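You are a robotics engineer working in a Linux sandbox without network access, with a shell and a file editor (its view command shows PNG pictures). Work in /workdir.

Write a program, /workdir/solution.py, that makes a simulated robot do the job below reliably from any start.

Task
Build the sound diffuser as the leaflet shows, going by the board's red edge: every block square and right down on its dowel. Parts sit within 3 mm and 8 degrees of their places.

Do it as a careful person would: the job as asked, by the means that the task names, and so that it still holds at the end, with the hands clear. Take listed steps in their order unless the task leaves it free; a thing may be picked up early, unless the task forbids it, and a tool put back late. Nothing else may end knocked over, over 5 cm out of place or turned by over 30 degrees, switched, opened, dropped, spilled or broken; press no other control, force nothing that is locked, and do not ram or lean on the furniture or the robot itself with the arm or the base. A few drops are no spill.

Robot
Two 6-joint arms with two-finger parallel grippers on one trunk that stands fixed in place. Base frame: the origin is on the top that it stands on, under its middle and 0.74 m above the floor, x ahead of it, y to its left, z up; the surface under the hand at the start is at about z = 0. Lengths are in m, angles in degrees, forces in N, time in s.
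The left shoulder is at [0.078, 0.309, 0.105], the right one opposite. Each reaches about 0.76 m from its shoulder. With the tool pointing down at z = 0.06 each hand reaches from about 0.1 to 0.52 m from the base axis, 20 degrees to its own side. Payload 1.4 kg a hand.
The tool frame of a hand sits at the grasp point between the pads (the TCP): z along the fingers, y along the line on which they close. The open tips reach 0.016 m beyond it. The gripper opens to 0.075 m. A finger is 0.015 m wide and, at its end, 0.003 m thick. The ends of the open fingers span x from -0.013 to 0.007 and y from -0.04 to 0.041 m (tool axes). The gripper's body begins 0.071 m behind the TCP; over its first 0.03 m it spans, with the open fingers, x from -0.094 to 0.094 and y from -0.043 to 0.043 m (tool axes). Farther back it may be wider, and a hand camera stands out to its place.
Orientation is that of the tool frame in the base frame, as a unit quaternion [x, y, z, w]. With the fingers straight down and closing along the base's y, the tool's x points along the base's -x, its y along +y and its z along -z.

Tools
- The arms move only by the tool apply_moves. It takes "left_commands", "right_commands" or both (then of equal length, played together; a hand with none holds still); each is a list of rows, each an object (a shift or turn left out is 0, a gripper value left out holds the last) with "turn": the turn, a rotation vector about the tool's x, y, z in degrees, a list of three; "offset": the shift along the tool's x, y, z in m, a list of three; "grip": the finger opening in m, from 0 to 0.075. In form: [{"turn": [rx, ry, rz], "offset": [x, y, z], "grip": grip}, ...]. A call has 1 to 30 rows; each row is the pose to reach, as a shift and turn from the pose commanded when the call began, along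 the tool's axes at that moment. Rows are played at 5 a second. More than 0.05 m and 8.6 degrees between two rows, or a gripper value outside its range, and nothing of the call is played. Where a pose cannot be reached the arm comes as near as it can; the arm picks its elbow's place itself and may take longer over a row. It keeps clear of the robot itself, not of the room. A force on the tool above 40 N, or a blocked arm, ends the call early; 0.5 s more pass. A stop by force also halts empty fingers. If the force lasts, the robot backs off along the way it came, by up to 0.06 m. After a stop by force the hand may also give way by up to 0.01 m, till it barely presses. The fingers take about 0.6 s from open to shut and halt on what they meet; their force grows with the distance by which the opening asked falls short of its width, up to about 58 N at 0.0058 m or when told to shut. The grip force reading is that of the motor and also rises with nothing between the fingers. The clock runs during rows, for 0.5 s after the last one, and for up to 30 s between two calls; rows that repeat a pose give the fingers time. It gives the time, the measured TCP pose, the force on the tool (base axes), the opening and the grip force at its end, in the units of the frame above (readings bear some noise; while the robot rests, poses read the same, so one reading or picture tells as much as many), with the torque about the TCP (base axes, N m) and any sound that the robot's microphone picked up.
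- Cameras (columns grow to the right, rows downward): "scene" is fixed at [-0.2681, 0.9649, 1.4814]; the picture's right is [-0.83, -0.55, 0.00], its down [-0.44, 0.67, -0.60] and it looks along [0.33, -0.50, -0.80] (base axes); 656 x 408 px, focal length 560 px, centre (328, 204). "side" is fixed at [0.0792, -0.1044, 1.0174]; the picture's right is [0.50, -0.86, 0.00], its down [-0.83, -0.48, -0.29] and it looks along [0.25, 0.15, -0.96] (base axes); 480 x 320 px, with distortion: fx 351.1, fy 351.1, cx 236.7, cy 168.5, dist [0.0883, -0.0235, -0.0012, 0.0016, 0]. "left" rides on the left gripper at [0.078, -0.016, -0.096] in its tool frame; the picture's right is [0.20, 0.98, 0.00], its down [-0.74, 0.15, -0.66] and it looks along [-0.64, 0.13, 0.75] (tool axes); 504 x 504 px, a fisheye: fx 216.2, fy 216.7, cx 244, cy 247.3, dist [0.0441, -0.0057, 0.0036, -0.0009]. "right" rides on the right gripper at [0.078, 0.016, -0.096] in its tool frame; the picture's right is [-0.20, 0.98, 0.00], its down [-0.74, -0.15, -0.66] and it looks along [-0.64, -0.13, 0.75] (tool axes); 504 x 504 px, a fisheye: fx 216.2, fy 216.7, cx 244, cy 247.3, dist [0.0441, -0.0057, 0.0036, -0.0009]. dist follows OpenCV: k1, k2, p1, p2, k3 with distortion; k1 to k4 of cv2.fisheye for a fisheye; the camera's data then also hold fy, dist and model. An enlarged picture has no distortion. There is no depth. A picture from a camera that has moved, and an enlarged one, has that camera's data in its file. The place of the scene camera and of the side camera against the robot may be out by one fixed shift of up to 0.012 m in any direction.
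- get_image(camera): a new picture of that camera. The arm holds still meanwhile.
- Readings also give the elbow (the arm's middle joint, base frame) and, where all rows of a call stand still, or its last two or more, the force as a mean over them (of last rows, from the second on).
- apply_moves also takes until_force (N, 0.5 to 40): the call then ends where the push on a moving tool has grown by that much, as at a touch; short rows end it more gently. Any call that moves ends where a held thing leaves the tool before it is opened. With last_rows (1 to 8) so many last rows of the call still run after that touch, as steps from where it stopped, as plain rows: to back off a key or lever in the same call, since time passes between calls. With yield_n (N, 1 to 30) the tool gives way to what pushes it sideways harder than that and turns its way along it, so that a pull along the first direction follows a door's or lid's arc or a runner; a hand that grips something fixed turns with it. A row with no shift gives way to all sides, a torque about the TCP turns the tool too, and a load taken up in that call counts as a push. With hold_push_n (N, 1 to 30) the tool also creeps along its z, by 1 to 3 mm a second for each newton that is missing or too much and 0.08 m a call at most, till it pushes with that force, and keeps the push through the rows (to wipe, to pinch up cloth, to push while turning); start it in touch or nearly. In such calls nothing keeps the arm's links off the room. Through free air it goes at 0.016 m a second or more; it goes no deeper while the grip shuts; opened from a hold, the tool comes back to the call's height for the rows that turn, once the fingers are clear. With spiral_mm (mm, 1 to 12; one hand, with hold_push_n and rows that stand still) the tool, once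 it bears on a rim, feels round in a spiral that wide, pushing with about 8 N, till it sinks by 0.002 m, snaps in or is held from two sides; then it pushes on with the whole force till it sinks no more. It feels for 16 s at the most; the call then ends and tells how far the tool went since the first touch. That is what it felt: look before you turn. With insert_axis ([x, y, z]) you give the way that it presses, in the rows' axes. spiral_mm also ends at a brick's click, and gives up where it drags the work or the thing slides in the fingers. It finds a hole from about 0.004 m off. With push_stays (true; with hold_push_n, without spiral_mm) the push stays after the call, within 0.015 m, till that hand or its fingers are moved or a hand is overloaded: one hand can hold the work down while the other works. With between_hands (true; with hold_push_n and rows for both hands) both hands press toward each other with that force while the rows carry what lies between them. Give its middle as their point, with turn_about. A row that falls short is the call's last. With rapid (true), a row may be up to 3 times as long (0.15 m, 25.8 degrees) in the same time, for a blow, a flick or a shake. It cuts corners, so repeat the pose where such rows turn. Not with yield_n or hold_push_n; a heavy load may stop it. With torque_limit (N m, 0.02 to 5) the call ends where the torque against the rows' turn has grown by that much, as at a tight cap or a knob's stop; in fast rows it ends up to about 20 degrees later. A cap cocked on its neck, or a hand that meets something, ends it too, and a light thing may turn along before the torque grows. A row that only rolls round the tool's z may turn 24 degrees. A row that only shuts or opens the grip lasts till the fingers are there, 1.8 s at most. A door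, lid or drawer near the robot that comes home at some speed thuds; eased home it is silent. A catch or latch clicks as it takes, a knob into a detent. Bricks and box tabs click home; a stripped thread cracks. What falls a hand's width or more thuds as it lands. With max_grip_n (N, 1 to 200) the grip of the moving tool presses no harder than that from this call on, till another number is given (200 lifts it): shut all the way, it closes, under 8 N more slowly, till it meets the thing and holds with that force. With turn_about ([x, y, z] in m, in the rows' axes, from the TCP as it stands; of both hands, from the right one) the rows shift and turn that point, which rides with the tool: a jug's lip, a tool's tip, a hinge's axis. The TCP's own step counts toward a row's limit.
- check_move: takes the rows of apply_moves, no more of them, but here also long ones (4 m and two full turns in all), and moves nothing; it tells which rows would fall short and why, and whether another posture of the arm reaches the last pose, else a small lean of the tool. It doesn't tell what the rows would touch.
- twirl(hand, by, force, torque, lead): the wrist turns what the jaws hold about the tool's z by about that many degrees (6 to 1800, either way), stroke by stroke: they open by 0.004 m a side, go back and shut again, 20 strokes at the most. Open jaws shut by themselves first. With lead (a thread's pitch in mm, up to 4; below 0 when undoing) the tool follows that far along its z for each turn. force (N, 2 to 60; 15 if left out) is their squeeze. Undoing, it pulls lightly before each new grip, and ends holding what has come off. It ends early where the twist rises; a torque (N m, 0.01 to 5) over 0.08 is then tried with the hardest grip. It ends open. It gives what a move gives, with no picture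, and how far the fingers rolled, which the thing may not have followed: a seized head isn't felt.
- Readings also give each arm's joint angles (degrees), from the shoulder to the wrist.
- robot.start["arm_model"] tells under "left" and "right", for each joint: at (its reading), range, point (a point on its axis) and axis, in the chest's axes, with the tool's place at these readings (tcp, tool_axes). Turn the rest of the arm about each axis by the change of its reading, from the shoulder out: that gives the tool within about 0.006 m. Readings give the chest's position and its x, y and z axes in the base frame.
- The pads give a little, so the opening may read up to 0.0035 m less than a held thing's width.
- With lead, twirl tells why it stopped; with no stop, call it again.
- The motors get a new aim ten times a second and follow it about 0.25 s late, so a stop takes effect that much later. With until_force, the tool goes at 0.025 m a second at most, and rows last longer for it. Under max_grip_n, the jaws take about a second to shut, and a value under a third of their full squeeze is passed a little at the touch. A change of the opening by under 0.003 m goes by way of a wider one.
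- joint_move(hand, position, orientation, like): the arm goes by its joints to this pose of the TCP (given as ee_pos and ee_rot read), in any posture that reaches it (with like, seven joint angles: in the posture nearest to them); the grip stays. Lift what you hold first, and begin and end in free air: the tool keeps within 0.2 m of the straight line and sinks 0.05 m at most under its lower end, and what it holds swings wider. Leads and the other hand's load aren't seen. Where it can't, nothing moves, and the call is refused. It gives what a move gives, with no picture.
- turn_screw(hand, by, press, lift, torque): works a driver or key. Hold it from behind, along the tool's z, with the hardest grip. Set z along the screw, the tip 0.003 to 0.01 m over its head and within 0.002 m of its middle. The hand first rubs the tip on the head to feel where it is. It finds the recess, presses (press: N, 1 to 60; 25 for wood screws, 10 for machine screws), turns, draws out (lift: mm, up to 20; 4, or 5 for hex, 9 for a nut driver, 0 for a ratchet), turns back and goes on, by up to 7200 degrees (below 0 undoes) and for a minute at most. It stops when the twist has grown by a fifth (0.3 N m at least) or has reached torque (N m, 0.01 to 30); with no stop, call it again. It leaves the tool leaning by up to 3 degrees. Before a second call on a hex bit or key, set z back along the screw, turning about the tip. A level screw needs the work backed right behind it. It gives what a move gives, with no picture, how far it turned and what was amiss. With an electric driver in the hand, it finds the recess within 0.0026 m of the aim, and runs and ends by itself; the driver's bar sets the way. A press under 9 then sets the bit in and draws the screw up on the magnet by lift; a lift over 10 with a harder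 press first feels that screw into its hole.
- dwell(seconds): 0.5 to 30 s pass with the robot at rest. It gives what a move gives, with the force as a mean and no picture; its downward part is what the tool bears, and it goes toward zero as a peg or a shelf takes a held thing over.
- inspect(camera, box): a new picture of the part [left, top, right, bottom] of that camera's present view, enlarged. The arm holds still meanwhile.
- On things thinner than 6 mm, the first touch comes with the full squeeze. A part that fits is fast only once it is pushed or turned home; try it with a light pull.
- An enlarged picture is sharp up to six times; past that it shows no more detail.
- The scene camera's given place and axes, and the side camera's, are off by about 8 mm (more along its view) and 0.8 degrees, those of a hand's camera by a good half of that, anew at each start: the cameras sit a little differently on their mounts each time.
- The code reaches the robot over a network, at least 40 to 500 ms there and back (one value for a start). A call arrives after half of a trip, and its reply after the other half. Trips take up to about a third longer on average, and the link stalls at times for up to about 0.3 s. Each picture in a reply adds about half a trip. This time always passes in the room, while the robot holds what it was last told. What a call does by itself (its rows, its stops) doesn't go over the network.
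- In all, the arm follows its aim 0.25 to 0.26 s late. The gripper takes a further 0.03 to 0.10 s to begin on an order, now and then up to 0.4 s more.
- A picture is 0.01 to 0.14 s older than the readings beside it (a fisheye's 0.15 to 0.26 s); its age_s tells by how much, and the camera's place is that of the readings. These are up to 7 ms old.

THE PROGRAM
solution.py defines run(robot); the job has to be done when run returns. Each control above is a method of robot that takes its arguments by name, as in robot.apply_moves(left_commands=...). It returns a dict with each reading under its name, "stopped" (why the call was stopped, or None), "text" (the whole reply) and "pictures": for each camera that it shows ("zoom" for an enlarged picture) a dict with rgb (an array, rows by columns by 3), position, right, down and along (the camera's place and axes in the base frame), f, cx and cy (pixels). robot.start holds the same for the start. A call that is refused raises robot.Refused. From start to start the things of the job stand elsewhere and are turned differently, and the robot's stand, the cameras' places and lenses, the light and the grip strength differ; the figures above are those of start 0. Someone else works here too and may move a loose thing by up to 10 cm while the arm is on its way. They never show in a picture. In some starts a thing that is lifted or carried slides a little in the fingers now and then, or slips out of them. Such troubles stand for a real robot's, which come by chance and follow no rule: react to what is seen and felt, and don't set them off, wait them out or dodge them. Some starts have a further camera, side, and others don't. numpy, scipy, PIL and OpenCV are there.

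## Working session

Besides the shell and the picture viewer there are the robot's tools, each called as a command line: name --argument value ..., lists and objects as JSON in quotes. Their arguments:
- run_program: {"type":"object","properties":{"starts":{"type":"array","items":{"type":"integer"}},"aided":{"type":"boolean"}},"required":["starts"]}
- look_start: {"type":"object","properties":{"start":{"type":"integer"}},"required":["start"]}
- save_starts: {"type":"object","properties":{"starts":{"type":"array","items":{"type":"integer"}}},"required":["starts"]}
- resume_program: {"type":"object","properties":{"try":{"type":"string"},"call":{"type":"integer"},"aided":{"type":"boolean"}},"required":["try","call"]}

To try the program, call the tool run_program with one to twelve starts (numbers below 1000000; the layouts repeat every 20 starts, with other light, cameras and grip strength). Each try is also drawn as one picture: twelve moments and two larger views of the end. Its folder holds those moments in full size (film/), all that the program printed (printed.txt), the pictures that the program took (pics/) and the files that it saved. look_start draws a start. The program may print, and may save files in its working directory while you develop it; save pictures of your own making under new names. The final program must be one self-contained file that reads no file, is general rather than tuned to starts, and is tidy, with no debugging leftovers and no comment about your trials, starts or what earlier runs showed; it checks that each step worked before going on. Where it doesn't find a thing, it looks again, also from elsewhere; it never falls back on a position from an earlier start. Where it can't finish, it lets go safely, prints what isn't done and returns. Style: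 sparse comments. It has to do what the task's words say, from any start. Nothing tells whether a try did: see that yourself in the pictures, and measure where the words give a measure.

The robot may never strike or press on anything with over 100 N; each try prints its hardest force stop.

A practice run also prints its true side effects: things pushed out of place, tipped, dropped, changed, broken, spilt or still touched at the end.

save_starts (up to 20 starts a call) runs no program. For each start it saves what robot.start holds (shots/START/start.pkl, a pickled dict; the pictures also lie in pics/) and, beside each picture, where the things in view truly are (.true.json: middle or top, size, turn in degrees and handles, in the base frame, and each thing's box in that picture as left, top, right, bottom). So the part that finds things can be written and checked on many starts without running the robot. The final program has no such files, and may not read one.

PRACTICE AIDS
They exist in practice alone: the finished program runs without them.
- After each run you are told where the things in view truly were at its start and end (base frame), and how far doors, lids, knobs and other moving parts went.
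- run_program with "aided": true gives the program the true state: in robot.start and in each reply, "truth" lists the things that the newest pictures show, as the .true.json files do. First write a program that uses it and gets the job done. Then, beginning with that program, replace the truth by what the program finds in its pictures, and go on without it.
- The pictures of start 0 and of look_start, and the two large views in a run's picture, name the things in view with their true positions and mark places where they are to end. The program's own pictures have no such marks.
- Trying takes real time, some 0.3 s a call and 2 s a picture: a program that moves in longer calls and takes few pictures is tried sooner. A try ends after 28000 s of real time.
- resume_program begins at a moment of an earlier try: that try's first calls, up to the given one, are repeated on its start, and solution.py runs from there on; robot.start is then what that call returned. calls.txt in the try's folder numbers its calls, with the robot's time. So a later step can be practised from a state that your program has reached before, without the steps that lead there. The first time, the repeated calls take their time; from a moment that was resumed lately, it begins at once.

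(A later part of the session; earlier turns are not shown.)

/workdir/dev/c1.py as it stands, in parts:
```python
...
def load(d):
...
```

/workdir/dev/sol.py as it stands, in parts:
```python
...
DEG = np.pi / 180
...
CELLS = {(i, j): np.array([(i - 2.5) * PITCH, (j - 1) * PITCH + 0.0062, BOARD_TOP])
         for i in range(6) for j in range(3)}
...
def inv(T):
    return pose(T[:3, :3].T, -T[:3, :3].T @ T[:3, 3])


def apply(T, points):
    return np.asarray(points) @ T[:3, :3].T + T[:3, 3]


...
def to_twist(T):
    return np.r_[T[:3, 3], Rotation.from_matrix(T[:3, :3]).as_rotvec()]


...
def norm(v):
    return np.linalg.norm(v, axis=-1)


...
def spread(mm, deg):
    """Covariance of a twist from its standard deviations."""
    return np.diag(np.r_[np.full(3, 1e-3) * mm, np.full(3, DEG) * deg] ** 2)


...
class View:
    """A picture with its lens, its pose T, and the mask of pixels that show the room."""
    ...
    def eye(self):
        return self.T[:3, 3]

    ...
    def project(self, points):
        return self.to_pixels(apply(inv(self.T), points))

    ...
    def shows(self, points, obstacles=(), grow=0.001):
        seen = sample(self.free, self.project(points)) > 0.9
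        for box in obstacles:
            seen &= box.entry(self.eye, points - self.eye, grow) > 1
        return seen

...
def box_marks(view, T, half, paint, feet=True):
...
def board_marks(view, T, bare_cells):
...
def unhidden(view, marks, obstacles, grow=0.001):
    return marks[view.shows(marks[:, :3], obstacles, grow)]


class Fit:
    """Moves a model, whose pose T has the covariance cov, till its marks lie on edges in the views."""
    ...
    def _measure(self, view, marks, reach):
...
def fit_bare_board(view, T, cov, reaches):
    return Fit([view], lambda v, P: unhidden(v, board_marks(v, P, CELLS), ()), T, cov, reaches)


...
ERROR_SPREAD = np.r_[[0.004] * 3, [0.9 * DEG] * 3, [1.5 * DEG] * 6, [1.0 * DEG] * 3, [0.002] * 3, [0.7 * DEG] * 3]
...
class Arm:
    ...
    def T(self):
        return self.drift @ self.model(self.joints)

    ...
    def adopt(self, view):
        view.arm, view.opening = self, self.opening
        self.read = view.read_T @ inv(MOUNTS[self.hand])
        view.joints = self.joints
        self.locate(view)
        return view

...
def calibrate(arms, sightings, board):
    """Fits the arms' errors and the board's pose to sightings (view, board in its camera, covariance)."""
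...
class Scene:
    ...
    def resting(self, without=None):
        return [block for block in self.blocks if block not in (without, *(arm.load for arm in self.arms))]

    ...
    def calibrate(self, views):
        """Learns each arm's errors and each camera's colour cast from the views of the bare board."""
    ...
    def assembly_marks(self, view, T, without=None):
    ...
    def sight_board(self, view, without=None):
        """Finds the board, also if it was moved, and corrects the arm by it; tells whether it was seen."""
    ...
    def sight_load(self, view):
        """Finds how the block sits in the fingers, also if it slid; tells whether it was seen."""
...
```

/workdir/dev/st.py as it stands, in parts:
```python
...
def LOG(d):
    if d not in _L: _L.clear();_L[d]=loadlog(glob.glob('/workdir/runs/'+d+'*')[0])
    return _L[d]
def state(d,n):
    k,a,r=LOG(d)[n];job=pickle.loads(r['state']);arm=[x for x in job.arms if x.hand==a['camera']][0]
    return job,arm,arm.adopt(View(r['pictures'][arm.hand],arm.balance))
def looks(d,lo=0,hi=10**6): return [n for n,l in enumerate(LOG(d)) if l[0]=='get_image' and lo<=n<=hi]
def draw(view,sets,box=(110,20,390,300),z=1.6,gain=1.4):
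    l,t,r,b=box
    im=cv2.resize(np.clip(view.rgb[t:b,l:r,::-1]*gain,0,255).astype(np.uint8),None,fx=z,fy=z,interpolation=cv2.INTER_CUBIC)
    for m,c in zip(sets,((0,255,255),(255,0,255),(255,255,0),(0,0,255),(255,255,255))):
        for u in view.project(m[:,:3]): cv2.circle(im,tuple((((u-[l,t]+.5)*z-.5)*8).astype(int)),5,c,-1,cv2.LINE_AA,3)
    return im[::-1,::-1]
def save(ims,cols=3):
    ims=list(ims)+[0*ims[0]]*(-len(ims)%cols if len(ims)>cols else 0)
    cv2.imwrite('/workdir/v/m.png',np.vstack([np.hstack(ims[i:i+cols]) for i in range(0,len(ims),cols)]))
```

```bash
cd /workdir/dev; cat g13.py; awk '/^right/{f=1} /^left/{f=0} f' ../runs/020_start60/dbg.txt | cut -c1-110 | sed 's/ (right hand): the force.*//' | head -150
```

```text
from st import *
import io,contextlib
d=sys.argv[1];ims=[]
for lo,hi in zip(sys.argv[2::2],sys.argv[3::2]):
  for n in looks(d,int(lo),int(hi)):
    job,arm,view=state(d,n)
    if not arm.load: continue
    with contextlib.redirect_stdout(io.StringIO()) as o: job.sight_board(view);job.sight_load(view)
    tool=view.T@inv(arm.mount);tr=LOG(d)[n][2]['truth']
    B=[t for t in tr if 'board' in t['name']][0]
    near=min((t for t in tr if 'block' in t['name']),key=lambda t:norm(np.array(t['centre'])-(tool@arm.hold)[:3,3]))
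    off=[np.array(t['centre'])-b.middle for b in job.placed().values() for t in tr if norm(np.array(t['centre'])-b.middle)<.015]
    off=np.mean(off,0) if off else np.array(B['centre'])*[1,1,0]-job.board[:3,3]
    T=tool@arm.hold
    print(n,'true-est',(np.array(near['centre'])-T[:3,3]-off)*1e3,'tilt',near['tilt'],'est lean',T[:2,2]/DEG,'dyaw',wrap((near['yaw']-B['yaw'])*DEG-yaw_of(T)+yaw_of(job.board),np.pi/2)//DEG,'board off',off*1e3,round(wrap(B['yaw']*DEG-yaw_of(job.board))/DEG,1),'drift',to_twist(arm.drift)[3:]/DEG)
    m1=unhidden(view,box_marks(view,T,arm.load.half,arm.load.kind),job.resting())
    ims.append(draw(view,[job.assembly_marks(view,job.board),m1],box=(60,20,420,330),z=1.45))
save(ims[:6],3)
right short [ 0.289 -0.159  0.019] -4 20 (4, 0) 86 20 merit 0.94 friction 2.5 call 46
    block 0.47 0.69/63 [-0.  -0.1  1.1]
  TROUBLE Trouble('a block is not where it was') call 48
  stock 18 [] 4
    hole 1 -0.02 0.74 0.28
    hole 1 -0.02 0.74 0.28
    hole 1 -0.02 0.74 0.28
    doubt -1.5
right short [ 0.288 -0.083  0.02 ] -2 20 (4, 0) 86 20 merit 0.92 friction 2.2 call 71
    block 0.57 0.98/63 [ 0.7  0.2 -1.4]
    gripped 0.0375 [-0.4 -0.3  0.2 -0.1  0.   0.1]
    board 0.94/145 [ 0.3 -0.2  1.   0.   0.1  0.1]
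    load 0.86/49 [-3.3 -0.5  2.4 -0.  -0.4 -0.1]
    load again 1.00/51 0.15 [-4.8 -0.2  3.7  0.  -1.4 -0.1]
    hover    [ 2.2  0.5 41.4] [-0.2 -1.  -0.5] [2.  3.6 0.5]
    rim      [-0.3  0.9 19.2] [ 0.1 -0.5  0.2] [0.4 0.8 1. ]
    between  [-0.6  0.7 18.8] [-0.2 -0.1  0.2] [-0.5 -3.2 -1.3]
    board 0.97/145 [ 0.2  0.1 -0.2 -0.1 -0.1 -0. ]
    load 0.95/51 [-0.4  0.1  0.2 -0.  -0.  -0. ]
    dowel    [-0.5 -0.1 17.9] [-0.2 -0.1  0.2] [2.6 2.7 1.6]
    STOP right stopped in row 5
    home     [ 0.7 -0.2 15.6] [-0.2 -0.2 -0. ] [-1.3 -2.9  0.3]
    board 0.96/145 [ 0.   0.   0.4  0.  -0.  -0. ]
    load 0.94/51 [ 0.4 -0.  -0.1 -0.   0.  -0. ]
    hover    [ 1.5  6.  39.7] [-0.1  0.4  0.1] [-2.3 -3.4 -1.3]
    rim      [ 0.3  0.1 17.5] [0.1 0.  0. ] [1.9 3.5 0.9]
    between  [ 0.3 -0.3 18.4] [ 0.  -0.  -0.1] [-0.7  0.2 -1.6]
    board 0.96/145 [ 0.9  2.1  0.8 -0.   0.1 -0.2]
    load 0.88/51 [-0.3  0.   0.1 -0.   0.  -0. ]
    dowel    [ 0.1 -0.1 17.9] [0.1 0.  0.1] [-3.2 -6.2 -2.4]
    STOP right stopped in row 7
    home     [-0.6 -1.5 13.2] [ 0.1 -0.3 -0.3] [-3.6 -6.7 -0.6]
    dowel    [ 0.1 -1.5 17.5] [0.  0.2 0.2] [ 3.6  6.2 -0.5]
    home     [-1.8 -2.9  1. ] [ 0.4 -0.2 -0.1] [1.6 2.6 9.7]
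    board 0.94/159 [-0.  -0.3  0.  -0.  -0.  -0. ]
    placed 1.00/70 [ 0.8 -0.3 -0.7  0.  -0.2 -0.7]
right medium [ 0.285 -0.232  0.032] -1 20 (5, 1) 86 20 merit 0.94 friction 3.7 call 183
    block 0.62 0.95/75 [-1.2  0.9  1. ]
    gripped 0.037 [-0.   0.4  0.4  0.2 -0.  -0. ]
    board 0.98/150 [ 0.1  2.2  0.9  0.   0.1 -0.1]
    load 0.95/57 [-3.9 -0.5  2.6 -0.   0.4  0. ]
    load again 0.96/57 0.03 [-4.5 -0.4  2.8 -0.1  1.   0.1]
    hover    [ 0.   0.1 55.8] [-0.4  0.9 -0.3] [3.1 2.9 0.8]
    rim      [ 0.5 -0.8 35.8] [0.  0.1 0.1] [-4.3 -5.6 -3. ]
    between  [ 0.4 -0.1 18.6] [0.  0.1 0.1] [2.  1.9 2.2]
    board 0.99/134 [ 0.7 -0.  -0.8 -0.2 -0.1  0. ]
    load 0.98/58 [-1.2  0.3  0.5 -0.   0.3 -0.1]
    dowel    [ 0.7  0.2 19. ] [-0.2  0.1  0. ] [-1.5 -0.7 -0.1]
    STOP right stopped in row 4
    home     [ 0.3  0.2 17. ] [-0.4  0.   0.1] [-4.3 -5.4 -0.3]
    board 0.99/153 [-0.3  0.6  0.8 -0.1  0.1 -0.1]
    load 1.00/57 [ 0.2 -0.1 -0.  -0.2  0.1  0. ]
    hover    [ 2.3  5.5 54.4] [0.  0.2 0.1] [-4.2 -5.1 -2.3]
    rim      [-0.7 -1.  33.7] [0.3 0.4 0.1] [3.6 5.1 1.3]
    between  [ 0.3  0.3 18.5] [ 0.2 -0.2  0.1] [-2.7 -1.1 -0.9]
    board 1.00/132 [ 0.1  0.4 -0.2 -0.1 -0.1  0. ]
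    load 0.95/58 [-0.3  0.1  0.1  0.   0.1 -0.1]
    dowel    [-0.3  0.6 18.7] [ 0.1 -0.2  0. ] [-0.3 -0.5 -1.4]
    STOP right stopped in row 6
    home     [-1.2 -0.6 16.4] [-0.2 -0.6 -0.2] [-3.5 -5.   0.9]
    dowel    [ 0.1 -1.  17.1] [0.2 0.2 0.2] [ 0.1 -0.7 -0.3]
    STOP right stopped in row 6
    home     [-1.4 -1.1 16.3] [ 0.2  0.1 -0.4] [-3.5 -5.5  1.1]
    dowel    [ 1.   2.  17.5] [-0.1  0.   0.1] [2.5 1.7 0.3]
    STOP right stopped in row 6
    home     [ 0.5  1.4 16.4] [-0.3 -0.4  0. ] [-3.  -3.5  2.7]
    board 0.96/159 [-0.3 -0.8  0.8 -0.1  0.   0.1]
    load 0.85/58 [ 0.1  0.1  0.1 -0.1  0.1 -0. ]
    hover    [ 3.5  5.4 54.7] [-0.3  0.6 -0.2] [-2.5 -1.7 -2.2]
    rim      [-0.3 -0.4 32.5] [0.1 0.3 0.3] [4.5 6.  1.3]
    between  [-0.3  0.1 19.2] [ 0.1 -0.1  0.3] [ 1.4  3.2 -0.1]
    board 1.00/133 [ 0.3  0.1  0.3 -0.  -0.  -0. ]
    load 0.98/59 [-0.4 -0.   0.1 -0.   0.1 -0.1]
    dowel    [-0.5 -0.6 18. ] [ 0.1 -0.   0.1] [-1.5 -1.2 -1.2]
    STOP right stopped in row 7
    home     [-0.7 -0.2 15.6] [-0.1 -0.7 -0.1] [-2.5 -3.4  2.3]
    dowel    [ 0.3 -1.1 17.4] [0.1 0.3 0.1] [-1.7 -3.1 -1.2]
    STOP right stopped in row 7
    home     [-1.9 -3.5 12.7] [ 0.   0.4 -0.1] [-2.8 -4.5 -1.4]
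    dowel    [ 0.5  1.8 17.1] [ 0.3 -0.  -0.1] [2.4 3.5 0.3]
    STOP right stopped in row 7
    home     [ 0.2  1.6 15.6] [-0.1 -0.7 -0.2] [-1.8 -2.5  1.7]
    dowel    [-1.4  0.8 16.6] [-0.   0.1  0.3] [3.4 2.9 1.4]
    STOP right stopped in row 7
    home     [-2.6 -2.6 12.9] [-0.2  0.2  0. ] [-3.  -4.1 -1.8]
    dowel    [ 2.3  0.5 17.5] [ 0.2  0.1 -0.2] [0.7 2.5 0.4]
    STOP right stopped in row 7
    home     [ 0.2 -0.4 15.4] [-0.1 -0.7 -0.2] [-4.4 -6.   1.4]
    board 0.99/159 [-0.8 -1.2  0.7 -0.1  0.1  0.1]
    load 0.83/59 [ 0.1  0.1 -0.1 -0.1 -0.1 -0.1]
    load again 0.93/58 0.12 [ 0.   0.2  0.4 -0.   1.8 -0.1]
    hover    [ 3.6  4.7 54.7] [ 0.1  1.8 -0. ] [ 0.4  0.5 -1.6]
    rim      [ 1.1 -0.6 31.9] [0.1 0.7 0. ] [2.3 2.7 1.5]
    between  [ 0.2 -1.1 19.5] [ 0.1  0.3 -0. ] [-1.4 -0.7 -0.4]
    board 1.00/134 [ 0.5  1.5  0.1 -0.1 -0.1 -0.1]
    load 0.90/57 [-0.1 -0.3 -0.  -0.   0.1  0. ]
    dowel    [-0.4 -0.8 18.8] [-0.1  0.2  0.1] [-1.6 -1.4  1.3]
    STOP right stopped in row 7
    home     [-2.   0.  15.5] [ 0.1 -0.8 -0.3] [-2.5 -3.8  3.6]
    dowel    [ 0.8 -0.9 16.9] [-0.1  0.1  0.2] [1.9 2.9 1.1]
    STOP right stopped in row 7
    home     [-0.5 -1.4 15.7] [-0.2 -0.6 -0.2] [1.4 0.3 5.9]
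    dowel    [ 1.2  1.8 16.6] [-0.1  0.5  0.1] [2.2 1.8 1.3]
    STOP right stopped in row 7
    home     [-0.1  0.7 15.5] [-0.3 -0.7 -0.3] [-3.6 -6.   2.4]
    dowel    [-1.9 -0.1 16.3] [ 0.3  0.  -0. ] [-1.2 -1.6 -0.2]
    STOP right stopped in row 6
    home     [-3.7 -0.2 15.6] [ 0.1 -0.3 -0.2] [-2.  -2.1  2.9]
    dowel    [ 1.3  0.3 16.7] [0.3 0.3 0.1] [3.4 3.9 2.2]
    home     [ 0.2 -0.3  9.9] [-0.  -0.8 -0.2] [-2.6 -4.5 26.4]
    dowel    [ 0.4 -2.8 17.1] [ 0.1 -0.1 -0. ] [1.8 2.  0. ]
    home     [-1.4 -4.4  0.9] [ 0. -0.  0.] [-5.4 -5.5  6.6]
    board 0.98/196 [ 0.  -1.3  0.1 -0.  -0.   0.1]
    placed 0.94/78 [ 0.9 -0.3 -0.1  0.1 -0.5 -0.3]
right long [ 0.371 -0.255  0.045] -12 30 (5, 0) -3 30 merit 0.80 friction 3.2 call 368
    block 0.63 0.97/77 [0.4 0.4 0.3]
    gripped 0.037 [ 0.1  0.1  0.3 -0.1  0.1 -0.2]
    board 0.94/381 [-0.2  3.2  0.7  0.1  0.1 -0.3]
    load 0.83/71 [-0.6  4.5  2.1  0.3 -0.1 -0. ]
    load again 0.85/73 0.11 [-0.4  5.6  3.5  1.2 -0.1  0.1]
    hover    [-4.4 -2.8 82.9] [1.1 0.3 0.6] [ 0.   0.5 -0.7]
    rim      [-1.   0.1 59. ] [0.2 0.1 0.1] [3.1 7.1 2.3]
    STOP right stopped in row 5
    between  [ 1.2 -1.8 55.7] [-0.8  0.2  0.2] [-3.6 -4.9 -0.6]
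    board 0.92/389 [ 0.4  0.8 -0.6 -0.2 -0.  -0.1]
    load 0.84/73 [ 0.1  0.3  0.1 -0.1 -0.1  0.1]
    load again 0.84/73 -0.00 [ 0.1  0.2  0.1 -0.  -0.1  0.1]
    board 0.94/375 [-1.2 -2.4  0.5 -0.   0.1  0.3]
    load 0.82/73 [ 0.  -0.1 -0.  -0.  -0.1  0.1]
    load again 0.82/72 0.01 [-0.  -0.2 -0.1  0.1 -0.   0.1]
    hover    [ 7.6 -2.7 80.9] [ 0.1  0.  -0.2] [-1.3 -2.2 -2.4]
    rim      [-1.  -0.6 58.1] [ 0.3  0.2 -0.2] [2.9 7.  2.6]
    STOP right stopped in row 5
    between  [ 0.6 -4.8 55.4] [-1.2  0.   0.1] [-3.6 -5.2  0.1]
    board 0.92/388 [ 1.3  2.5 -0.8 -0.1 -0.  -0.3]
    load 0.85/72 [ 0.1  0.2  0.1 -0.1 -0.1  0.1]
    board 0.95/374 [-0.7 -1.2  0.7 -0.   0.1  0.1]
    load 0.85/72 [-0.  -0.1 -0.  -0.   0.   0.1]
    hover    [ 8.3 -2.  79.9] [ 0.1  0.2 -0.1] [-0.2 -3.4 -2.1]
    rim      [-0.6 -0.8 57.4] [ 0.3  0.4 -0. ] [1.9 5.  1.7]
    STOP right stopped in row 6
    between  [ 1.2 -3.6 55.4] [-1.1 -0.   0.2] [-2.3 -3.8  1.2]
    board 0.92/384 [ 0.6  1.1 -0.8 -0.1 -0.  -0.1]
    load 0.85/72 [ 0.1  0.2  0.1 -0.  -0.1  0.1]
    board 0.96/380 [-1.3 -2.4  0.7  0.   0.1  0.3]
    load 0.86/72 [ 0.1  0.   0.  -0.  -0.   0. ]
    hover    [ 8.3 -1.1 79.7] [ 0.5  0.1 -0.4] [-1.1 -4.1 -2.5]
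    rim      [-0.4  0.1 58.6] [ 0.6  0.1 -0.2] [-1.  -1.9 -1.1]
    STOP right stopped in row 6
    between  [ 0.8 -2.  55.4] [-1.5 -0.1  0.3] [-2.5 -3.6  1.5]
```

```bash
cd /workdir/dev; cat > h3.py <<'E'
from st import *
import io,contextlib
d=sys.argv[1];ims=[]
for lo in sys.argv[2:]:
  for n in looks(d,int(lo)):
    job,arm,view=state(d,n)
    if not arm.load: continue
    h0=arm.hold.copy()
    job.sight_board(view);job.sight_load(view)
    tool=view.T@inv(arm.mount)
    ms=[unhidden(view,box_marks(view,tool@h,arm.load.half,arm.load.kind),job.resting()) for h in (h0,arm.hold)]
    c=view.project((tool@h0)[:3,3]).astype(int)
    ims.append(draw(view,ms,box=(c[0]-70,c[1]-70,c[0]+70,c[1]+70),z=4.5,gain=1.8));print(n,(h0[:3,3]*1e3),(arm.hold[:3,3]*1e3),view.focal,view.centre,view.dist)
    break
save(ims,2)
E
python3 h3.py 020_start60 72 184 369 574
```

```text
    board 0.94/145 [ 0.3 -0.2  1.   0.   0.1  0.1]
    load 0.86/49 [-3.3 -0.5  2.4 -0.  -0.4 -0.1]
    load again 1.00/51 0.15 [-4.8 -0.2  3.7  0.  -1.4 -0.1]
80 [-0.1  0.  12.3] [ 3.1 -0.2  7.2] [216.2 216.7] [243.5 246.8] [0.0441, -0.0057, 0.0036, -0.0009]
    board 0.98/150 [ 0.1  2.2  0.9  0.   0.1 -0.1]
    load 0.95/57 [-3.9 -0.5  2.6 -0.   0.4  0. ]
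    load again 0.96/57 0.03 [-4.5 -0.4  2.8 -0.1  1.   0.1]
192 [ 0.   0.  13.2] [ 2.8 -0.5  9.5] [216.2 216.7] [243.5 246.8] [0.0441, -0.0057, 0.0036, -0.0009]
    board 0.94/381 [-0.2  3.2  0.7  0.1  0.1 -0.3]
    load 0.83/71 [-0.6  4.5  2.1  0.3 -0.1 -0. ]
    load again 0.85/73 0.11 [-0.4  5.6  3.5  1.2 -0.1  0.1]
377 [ 7.1  0.  23.5] [10.2 -0.4 17.7] [216.2 216.7] [243.5 246.8] [0.0441, -0.0057, 0.0036, -0.0009]
    board 0.89/259 [-0.7  1.5  0.8 -0.1 -0.1 -0.1]
    load 0.95/77 [-5.6  0.1  3.   0.2  0.5 -0.1]
    load again 0.97/77 0.03 [-6.1  0.2  3.2  0.1  0.5 -0. ]
582 [13.6  0.  34.5] [17.   0.1 29.1] [216.2 216.7] [243.5 246.8] [0.0441, -0.0057, 0.0036, -0.0009]
```

View /workdir/v/m.png

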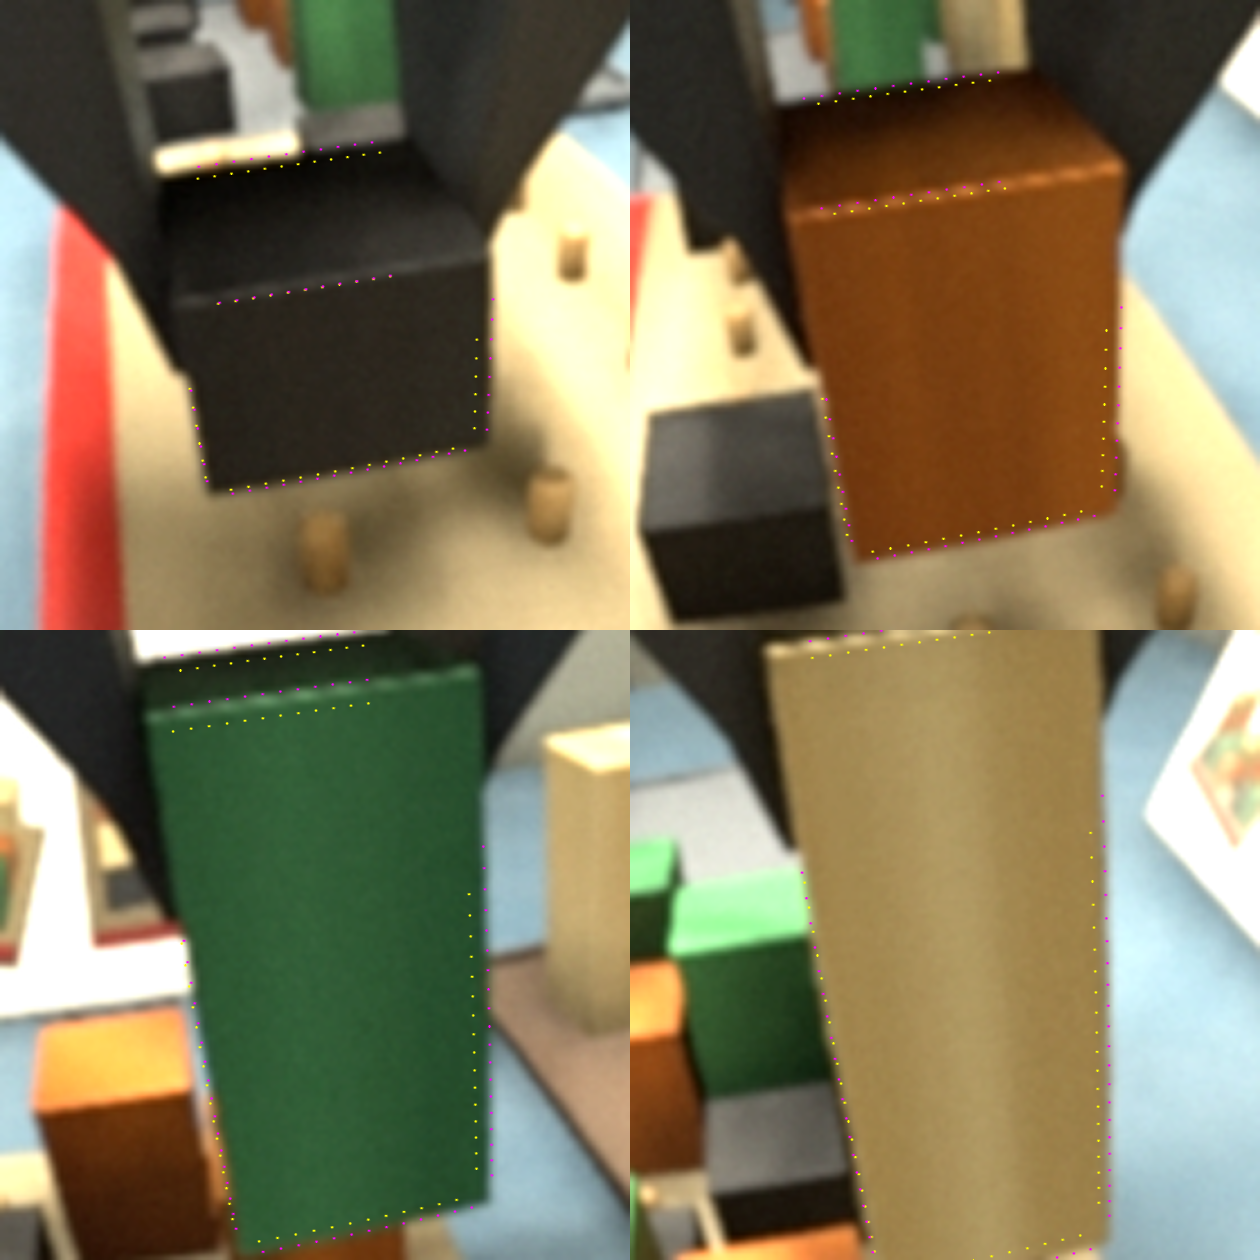

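```bash
cd /workdir/dev; grep -h "fingers" ../runs/01[5-9]*/dbg.txt ../runs/020*/dbg.txt | grep -v TROUBLE | awk '{printf "%s %s %s %s %s %s %s| ", $2,$3,$4,$5,$6,$7,$8; if(NR%4==0) print ""}'; cat > h4.py <<'E'
from st import *
import io,contextlib
def resid(view,T):
    f=Fit.__new__(Fit);f.T=T
    J,off,w=f._measure(view,unhidden(view,board_marks(view,T,CELLS),()),2)
    i=w.argmax(1);o=off[np.arange(len(i)),i];return np.minimum(o**2,.5)
for d in sys.argv[1:]:
    L=LOG(d)
    ns=looks(d,0,60);jobs=[(n,pickle.loads(L[n][2]['state'])) for n in ns]
    n1,job=[(n,j) for n,j in jobs if j.clutter][0]
    for arm in job.arms:
        arm.drift=np.eye(4)
        views=[arm.adopt(View(L[n][2]['pictures'][arm.hand],arm.balance)) for n in ns if n<n1 and L[n][1]['camera']==arm.hand]
        cells=np.array(list(CELLS.values()))
        views=[v for v in views if v.shows(apply(job.board,cells)).mean()>.6 and norm(v.eye-job.board[:3,3])<.56]
        f0=views[0].focal.copy();out=[];out2=[]
        for s in (.96,.98,1,1.02,1.04,1.06):
            r=[];S=[]
            for v in views:
                v.focal=f0*s
                f=fit_bare_board(v,job.board,spread(15,4),(10,6,3,2,2));r+=list(resid(v,f.T))
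                if f.support>.85: S.append((v,inv(v.T)@f.T,f.cov))
            e=arm.errors.copy();B,res=calibrate([arm],S,job.board);out2.append(np.r_[np.sqrt((res**2).mean()),norm(arm.errors/ERROR_SPREAD)]);arm.errors=e
            out.append(np.sqrt(np.mean(r)))
        print(d,arm.hand,f0,views[0].centre,len(views),np.round(np.array(out)*1000),np.array(out2).T[0],np.array(out2).T[1])
E
python3 h4.py 020_start60 020_start61 020_start63 020_start65
```

```text
right 0.98 [ 6.9 0.3 -8.1] | left 0.98 [ 8.2 -1.6 -0.1] | right 0.98 [-5.5 -0.8 -0.6]  | left 0.98 [ 0.4 -1.6 -4.7] | 
right 0.98 [0.3 5.1 1.1]  | left 1.0 [12. 4. -9.3]  | right 0.98 [ 6.4 0.9 -9. ]| left 0.98 [-3.4 -0.5 0.2]  | 
right 0.98 [ 5. 1.8 -4.7] | left 0.99 [-1.9 3.5 2.8]  | right 0.98 [ 4.6 -5.2 -1.2] | left 0.98 [ 6.4 -3.3 -6.2] | 
right 0.98 [-5. -0. 5.]  | left 0.98 [ 1.3 -1.4 -0.1] | right 0.98 [ 3. 2.6 -4.1] | left 0.98 [-0. -1.5 -2.9]  | 
right 0.98 [ 3.9 -4.1 -7.2] | left 0.98 [-0.8 1.9 0.2]  | right 0.97 [ 0.5 -3.1 5.7] | left 0.98 [ 4.5 -5.7 -6.3] | 
right 0.98 [ 7.6 2.1 -2.2] | left 0.98 [ 7. -0.9 -1.6] | right 0.98 [ 5.5 3.9 -7. ]| left 0.98 [ 1.5 4.6 -0.4] | 
right 0.98 [-0.3 -0.6 -5.3]  | left 0.98 [ 9.1 1.9 -0.5] | right 0.97 [ 0.2 -1.6 5. ]| left 0.98 [ 3.4 -9. -5.4] | 
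right 0.98 [11.7 1.4 -3.7]  | left 0.98 [ 6.6 -4.6 -6.5] | right 0.97 [-1.4 -0.1 3.6]  | left 0.97 [-0.4 -3.9 8.2]  | 
right 0.98 [ 2. -1.7 -0.3] | left 0.99 [ 6.9 0.6 -2.1] | right 0.98 [ 2.7 0.2 -4.4] | left 0.97 [-5.3 -1.2 2.4]  | 
right 0.98 [ 7.9 -2.6 -3.2] | left 0.98 [ 6.3 -2.6 -8.8] | right 0.98 [ 4. 1.6 -2.7] | left 0.98 [ 6.7 -7. -3.7] | 
right 0.98 [ 3.7 1.6 -1.2] | left 0.98 [-6.6 -1.1 0.8]  | right 0.98 [ 5.5 3.5 -5.8] | left 0.97 [-1.5 -0.5 5.8]  | 
right 0.98 [ 6. -3.8 -7.3] | left 0.98 [ 5.7 0.1 -3.5] | right 0.97 [-7.9 -1.2 3.4]  | left 0.98 [ 2.7 -0.6 -5.4] | 
right 0.98 [ 0.7 -1.2 -2.1] | left 0.97 [-0.9 -1.7 5.1]  | right 0.98 [10.1 -1.2 -6.2]  | left 0.98 [ 4.5 -1. -7.2] | 
right 0.98 [-3. -4.7 2.7]  | left 0.98 [0.4 1. 0.2]  | right 0.97 [-4.1 0.9 7.1]  | left 0.98 [ 4.3 1. -9.4] | 
right 0.97 [-7.9 -1.2 3.3]  | left 0.98 [ 2.7 -0.6 -5.4] | right 0.98 [ 0.7 -1.2 -2.1] | left 0.97 [-0.9 -1.7 5.1]  | 
right 0.99 [-0.3 -3.8 1.1]  | left 0.98 [ 6.5 -1.9 -3. ]| right 0.98 [ 2.6 -0.6 -7.1] | left 0.98 [ 0.3 -3.7 -8.7] | 
right 0.98 [ 3.2 -2.4 -6.3] | left 0.98 [-2.5 0.5 0.3]  | 020_start60 left [216.2 216.7] [243.5 246.8] 9 [259. 157. 110. 176. 269. 401.] [4.4 2.4 1.1 1.7 3.4 3.9] [4.5 2.9 2.9 4.6 6.8 9.4]
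020_start60 right [216.2 216.7] [243.5 246.8] 8 [300. 219. 179. 209. 275. 338.] [4.7 2.9 1.7 2.1 3.5 5.1] [ 3.3  3.8  5.6  8.  10.6 14.9]
020_start61 left [216.2 216.7] [243.5 246.8] 8 [294. 189. 146. 200. 291. 373.] [3.9 2.1 0.9 1.7 3.  4.5] [4.1 2.5 2.4 3.9 6.2 8.3]
020_start61 right [216.2 216.7] [243.5 246.8] 8 [243. 169. 138. 176. 238. 299.] [3.2 1.7 0.7 1.6 3.  4.2] [3.8 2.2 2.5 4.5 7.  9.8]Traceback (most recent call last):
  File "/workdir/dev/h4.py", line 10, in <module>
    n1,job=[(n,j) for n,j in jobs if j.clutter][0]
           ~~~~~~~~~~~~~~~~~~~~~~~~~~~~~~~~~~~~^^^
IndexError: list index out of range
```

```bash
cd /workdir/dev; grep -H "calibration" ../runs/01[5-9]*/dbg.txt ../runs/020*/dbg.txt | awk 'NR%2==0{split($1,a,"/"); printf "%s %s | ", a[3],$4}'; echo; cat > h5.py <<'E'
from st import *
import io,contextlib
for d in sys.argv[1:]:
    L=LOG(d)
    ns=looks(d,0,100);jobs=[(n,pickle.loads(L[n][2]['state'])) for n in ns]
    n1,job=[(n,j) for n,j in jobs if j.clutter][0];ims=[]
    for arm in job.arms[::-1]:
        arm.drift=np.eye(4);print(arm.hand,arm.errors/ERROR_SPREAD)
        views=[arm.adopt(View(L[n][2]['pictures'][arm.hand],arm.balance)) for n in ns if n<n1 and L[n][1]['camera']==arm.hand]
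        cells=np.array(list(CELLS.values()))
        views=[v for v in views if v.shows(apply(job.board,cells)).mean()>.6 and norm(v.eye-job.board[:3,3])<.56]
        for v in views:
            f=fit_bare_board(v,job.board,spread(5,1.5),(6,3,2));C=job.board@inv(f.T)@v.T
            print(round(f.support,2),f.count,v.joints/DEG,'cam corr',(C-v.T)[:3,3]*1e3,to_twist(C@inv(v.T))[3:]/DEG)
            ims.append(draw(v,[board_marks(v,f.T,CELLS)],box=(40,10,460,330),z=1.1,gain=1))
    save(ims[:9],3)
    for n in looks(d,n1):
        job,arm,view=state(d,n)
        if not arm.load or arm.hand!='right' or n>400: continue
        f=Fit([view],lambda v,P:job.assembly_marks(v,P),job.board,spread(8,2),(8,4,3,2,2));C=job.board@inv(f.T)@view.T
        print(n,round(f.support,2),f.count,view.joints/DEG,(C-inv(arm.drift)@view.T)[:3,3]*1e3,to_twist(C@inv(view.T)@arm.drift)[3:]/DEG)
E
python3 h5.py 020_start60
```

```text
015_start26 1.6 | 015_start27 1.7 | 015_start28 1.5 | 015_start29 1.6 | 016_start33 2.1 | 016_start34 1.2 | 016_start35 0.9 | 016_start36 1.5 | 016_start37 2.0 | 016_start39 1.7 | 016_start40 1.8 | 016_start43 1.5 | 016_start58 1.6 | 017_start41 1.4 | 017_start44 1.9 | 017_start50 1.8 | 017_start51 1.9 | 017_start52 1.4 | 018_start48 1.2 | 018_start49 1.5 | 018_start55 1.8 | 018_start64 1.9 | 018_start78 2.6 | 019_start60 2.4 | 019_start61 1.7 | 019_start62 1.9 | 019_start66 1.6 | 019_start67 1.2 | 020_start60 2.4 | 020_start61 1.2 | 020_start63 1.4 | 020_start65 1.6 | 020_start75 1.5 | 
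right [ 0.1 -0.3  0.9 -0.7 -0.5 -0.2 -0.3 -0.2 -0.2  1.4  0.1 -2.   0.3  0.4  0.5  4.2  0.6 -2.2 -0.2  0.1 -0.8]
0.97 72 [ 24.8 -25.3 101.4  75.7  -0.   -0.1] cam corr [-1.7  4.2 -1. ] [-0.2 -0.3 -0.2]
0.81 70 [ 59.7 -25.2 101.5  75.8  -0.1  -0.1] cam corr [ 1.6  0.4 -0.7] [0.2 0.1 0.2]
1.0 97 [ 33.6   4.3  92.5  55.7 -29.7 -43.7] cam corr [-0.   0.1 -0. ] [-0.   0.2 -0. ]
0.99 151 [51.  11.2 84.1 45.3  0.8  0.7] cam corr [-0.8 -0.9 -2.6] [ 0.4 -0.3  0.1]
1.0 89 [ 55.6 -17.4 108.6  55.6 -16.8 -24.4] cam corr [-1.   1.9  0.9] [-0.2 -0.2 -0.3]
1.0 118 [59.6  1.5 82.9 75.5 18.2 40.1] cam corr [-0.1 -0.6 -3.2] [ 0.3 -0.2  0.1]
1.0 173 [72.9 38.7 36.3 79.6  3.2  6.3] cam corr [-0.1 -0.4 -0.2] [ 0. -0. -0.]
0.99 126 [ 73.6  16.8  58.5  73.6 -10.4 -16.5] cam corr [ 0.1 -0.7  0.1] [-0. -0. -0.]
left [-0.1  0.3 -0.3  0.3 -0.9 -0.1 -0.2 -0.1  0.1 -0.1  1.5 -1.5  0.3  0.3  0.1  1.3  0.2 -0.8  0.2  0.3 -0.6]
1.0 183 [ -4.6 -26.1 101.3  76.5   0.3   0. ] cam corr [ 0.2 -0.   0.9] [0.1 0.1 0.2]
1.0 179 [-44.6 -26.1 101.1  76.8   0.5   0.2] cam corr [-0.2 -0.2 -0.8] [ 0.  -0.1  0.2]
1.0 95 [-12.9 -36.3 111.3  55.3  -0.1   0.1] cam corr [ 0.1 -1.1  1.1] [0.3 0.3 0. ]
1.0 173 [-66.8 -16.4 105.   67.6 -10.6 -22.7] cam corr [ 0.2  0.2 -0.7] [-0. -0.  0.]
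1.0 171 [-59.4   6.5  81.5  74.  -23.3 -51.4] cam corr [-0.6  0.1 -0.5] [ 0.1  0.  -0.2]
1.0 189 [-29.5  -2.3  81.   82.1   2.1   6.8] cam corr [-1.2 -0.  -0.5] [-0.  -0.3 -0. ]
1.0 205 [-20.2 -23.1 109.3  78.5  -9.9 -32.5] cam corr [ 0.6 -0.3  0.7] [-0.   0.1 -0.1]
1.0 198 [ 0.1  9.3 78.3 82.1 11.9 49.2] cam corr [-0.4 -0.1  0.2] [ 0.  -0.1  0. ]
1.0 164 [ 40.3 -31.5 113.5  74.8  32.   50.6] cam corr [-0.4 -0.3  0.1] [0.  0.  0.1]
80 0.94 145 [ 61.6  36.   66.   57.1  -8.7 -20. ] [-0.3  0.6 -1.1] [-0.  -0.1 -0.1]
83 0.97 145 [ 62.4  38.2  68.   53.7  -8.2 -20.1] [-0.1  0.1 -1. ] [ 0.  -0.1  0. ]
88 0.96 145 [ 62.3  39.1  61.2  60.2  -8.1 -20.1] [-0.  -0.2 -0.7] [ 0.1 -0.   0. ]
92 0.97 145 [ 62.1  38.4  67.9  53.8  -8.3 -20.1] [-1.7  1.  -1.2] [-0.1 -0.1  0.2]
192 0.98 149 [ 54.5  32.   65.8  62.5 -10.7 -27. ] [-2.3  0.2 -1. ] [ 0.  -0.1  0.1]
195 0.99 134 [ 54.4  32.6  74.1  53.2 -11.4 -27.2] [-0.7  0.6 -0.5] [ 0.1 -0.3 -0. ]
200 0.99 153 [ 54.1  33.   64.7  62.  -12.  -27.3] [-0.8 -0.2 -0.9] [ 0.  -0.2  0.1]
203 1.0 132 [ 54.1  32.5  74.5  52.7 -12.2 -27.2] [-1.1  0.2 -0.7] [ 0.  -0.2 -0.1]
214 0.98 156 [ 54.2  33.4  64.1  62.3 -11.6 -27.3] [-0.1 -0.3 -0.9] [ 0.  -0.2 -0.1]
217 1.0 133 [ 54.2  32.4  74.4  52.8 -12.3 -27.4] [-0.6  0.3 -1.2] [ 0.  -0.2 -0. ]
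235 0.99 159 [ 54.   33.1  64.8  61.7 -12.4 -27.6] [ 0.5 -0.8 -0.7] [ 0.  -0.1 -0.1]
238 1.0 134 [ 53.9  31.1  76.8  50.4 -13.1 -27.4] [-1.5  0.5 -1.2] [ 0.1 -0.2  0.1]
377 0.94 381 [64.2 26.3 63.4 75.2 26.8 67.3] [-2.7 -0.4 -0.4] [-0.1  0.   0.3]
380 0.92 389 [63.7 25.1 72.3 66.5 28.5 66.7] [-1.   0.6 -0.3] [-0.1 -0.1  0.1]
383 0.94 375 [63.3 27.1 63.  74.2 27.5 67. ] [ 1.9 -0.2 -0.4] [-0.1  0.  -0.3]
386 0.92 385 [63.9 24.2 73.6 66.  28.8 67.1] [-2.4  0.9 -0. ] [-0.1 -0.1  0.3]
389 0.95 374 [63.1 27.7 62.2 74.6 27.5 67. ] [ 1.  -0.  -0.6] [-0.1 -0.  -0.1]
392 0.92 384 [63.6 24.7 72.9 66.4 28.7 67.1] [-1.4  0.7 -0.1] [-0.1 -0.1  0.1]
395 0.96 380 [63.1 28.3 61.2 75.4 27.2 67.3] [ 2.1 -0.4 -0.5] [-0.1  0.  -0.3]
399 0.92 381 [64.1 24.9 72.7 66.4 29.1 67.3] [-2.4  1.  -0. ] [-0.1 -0.1  0.3]
```

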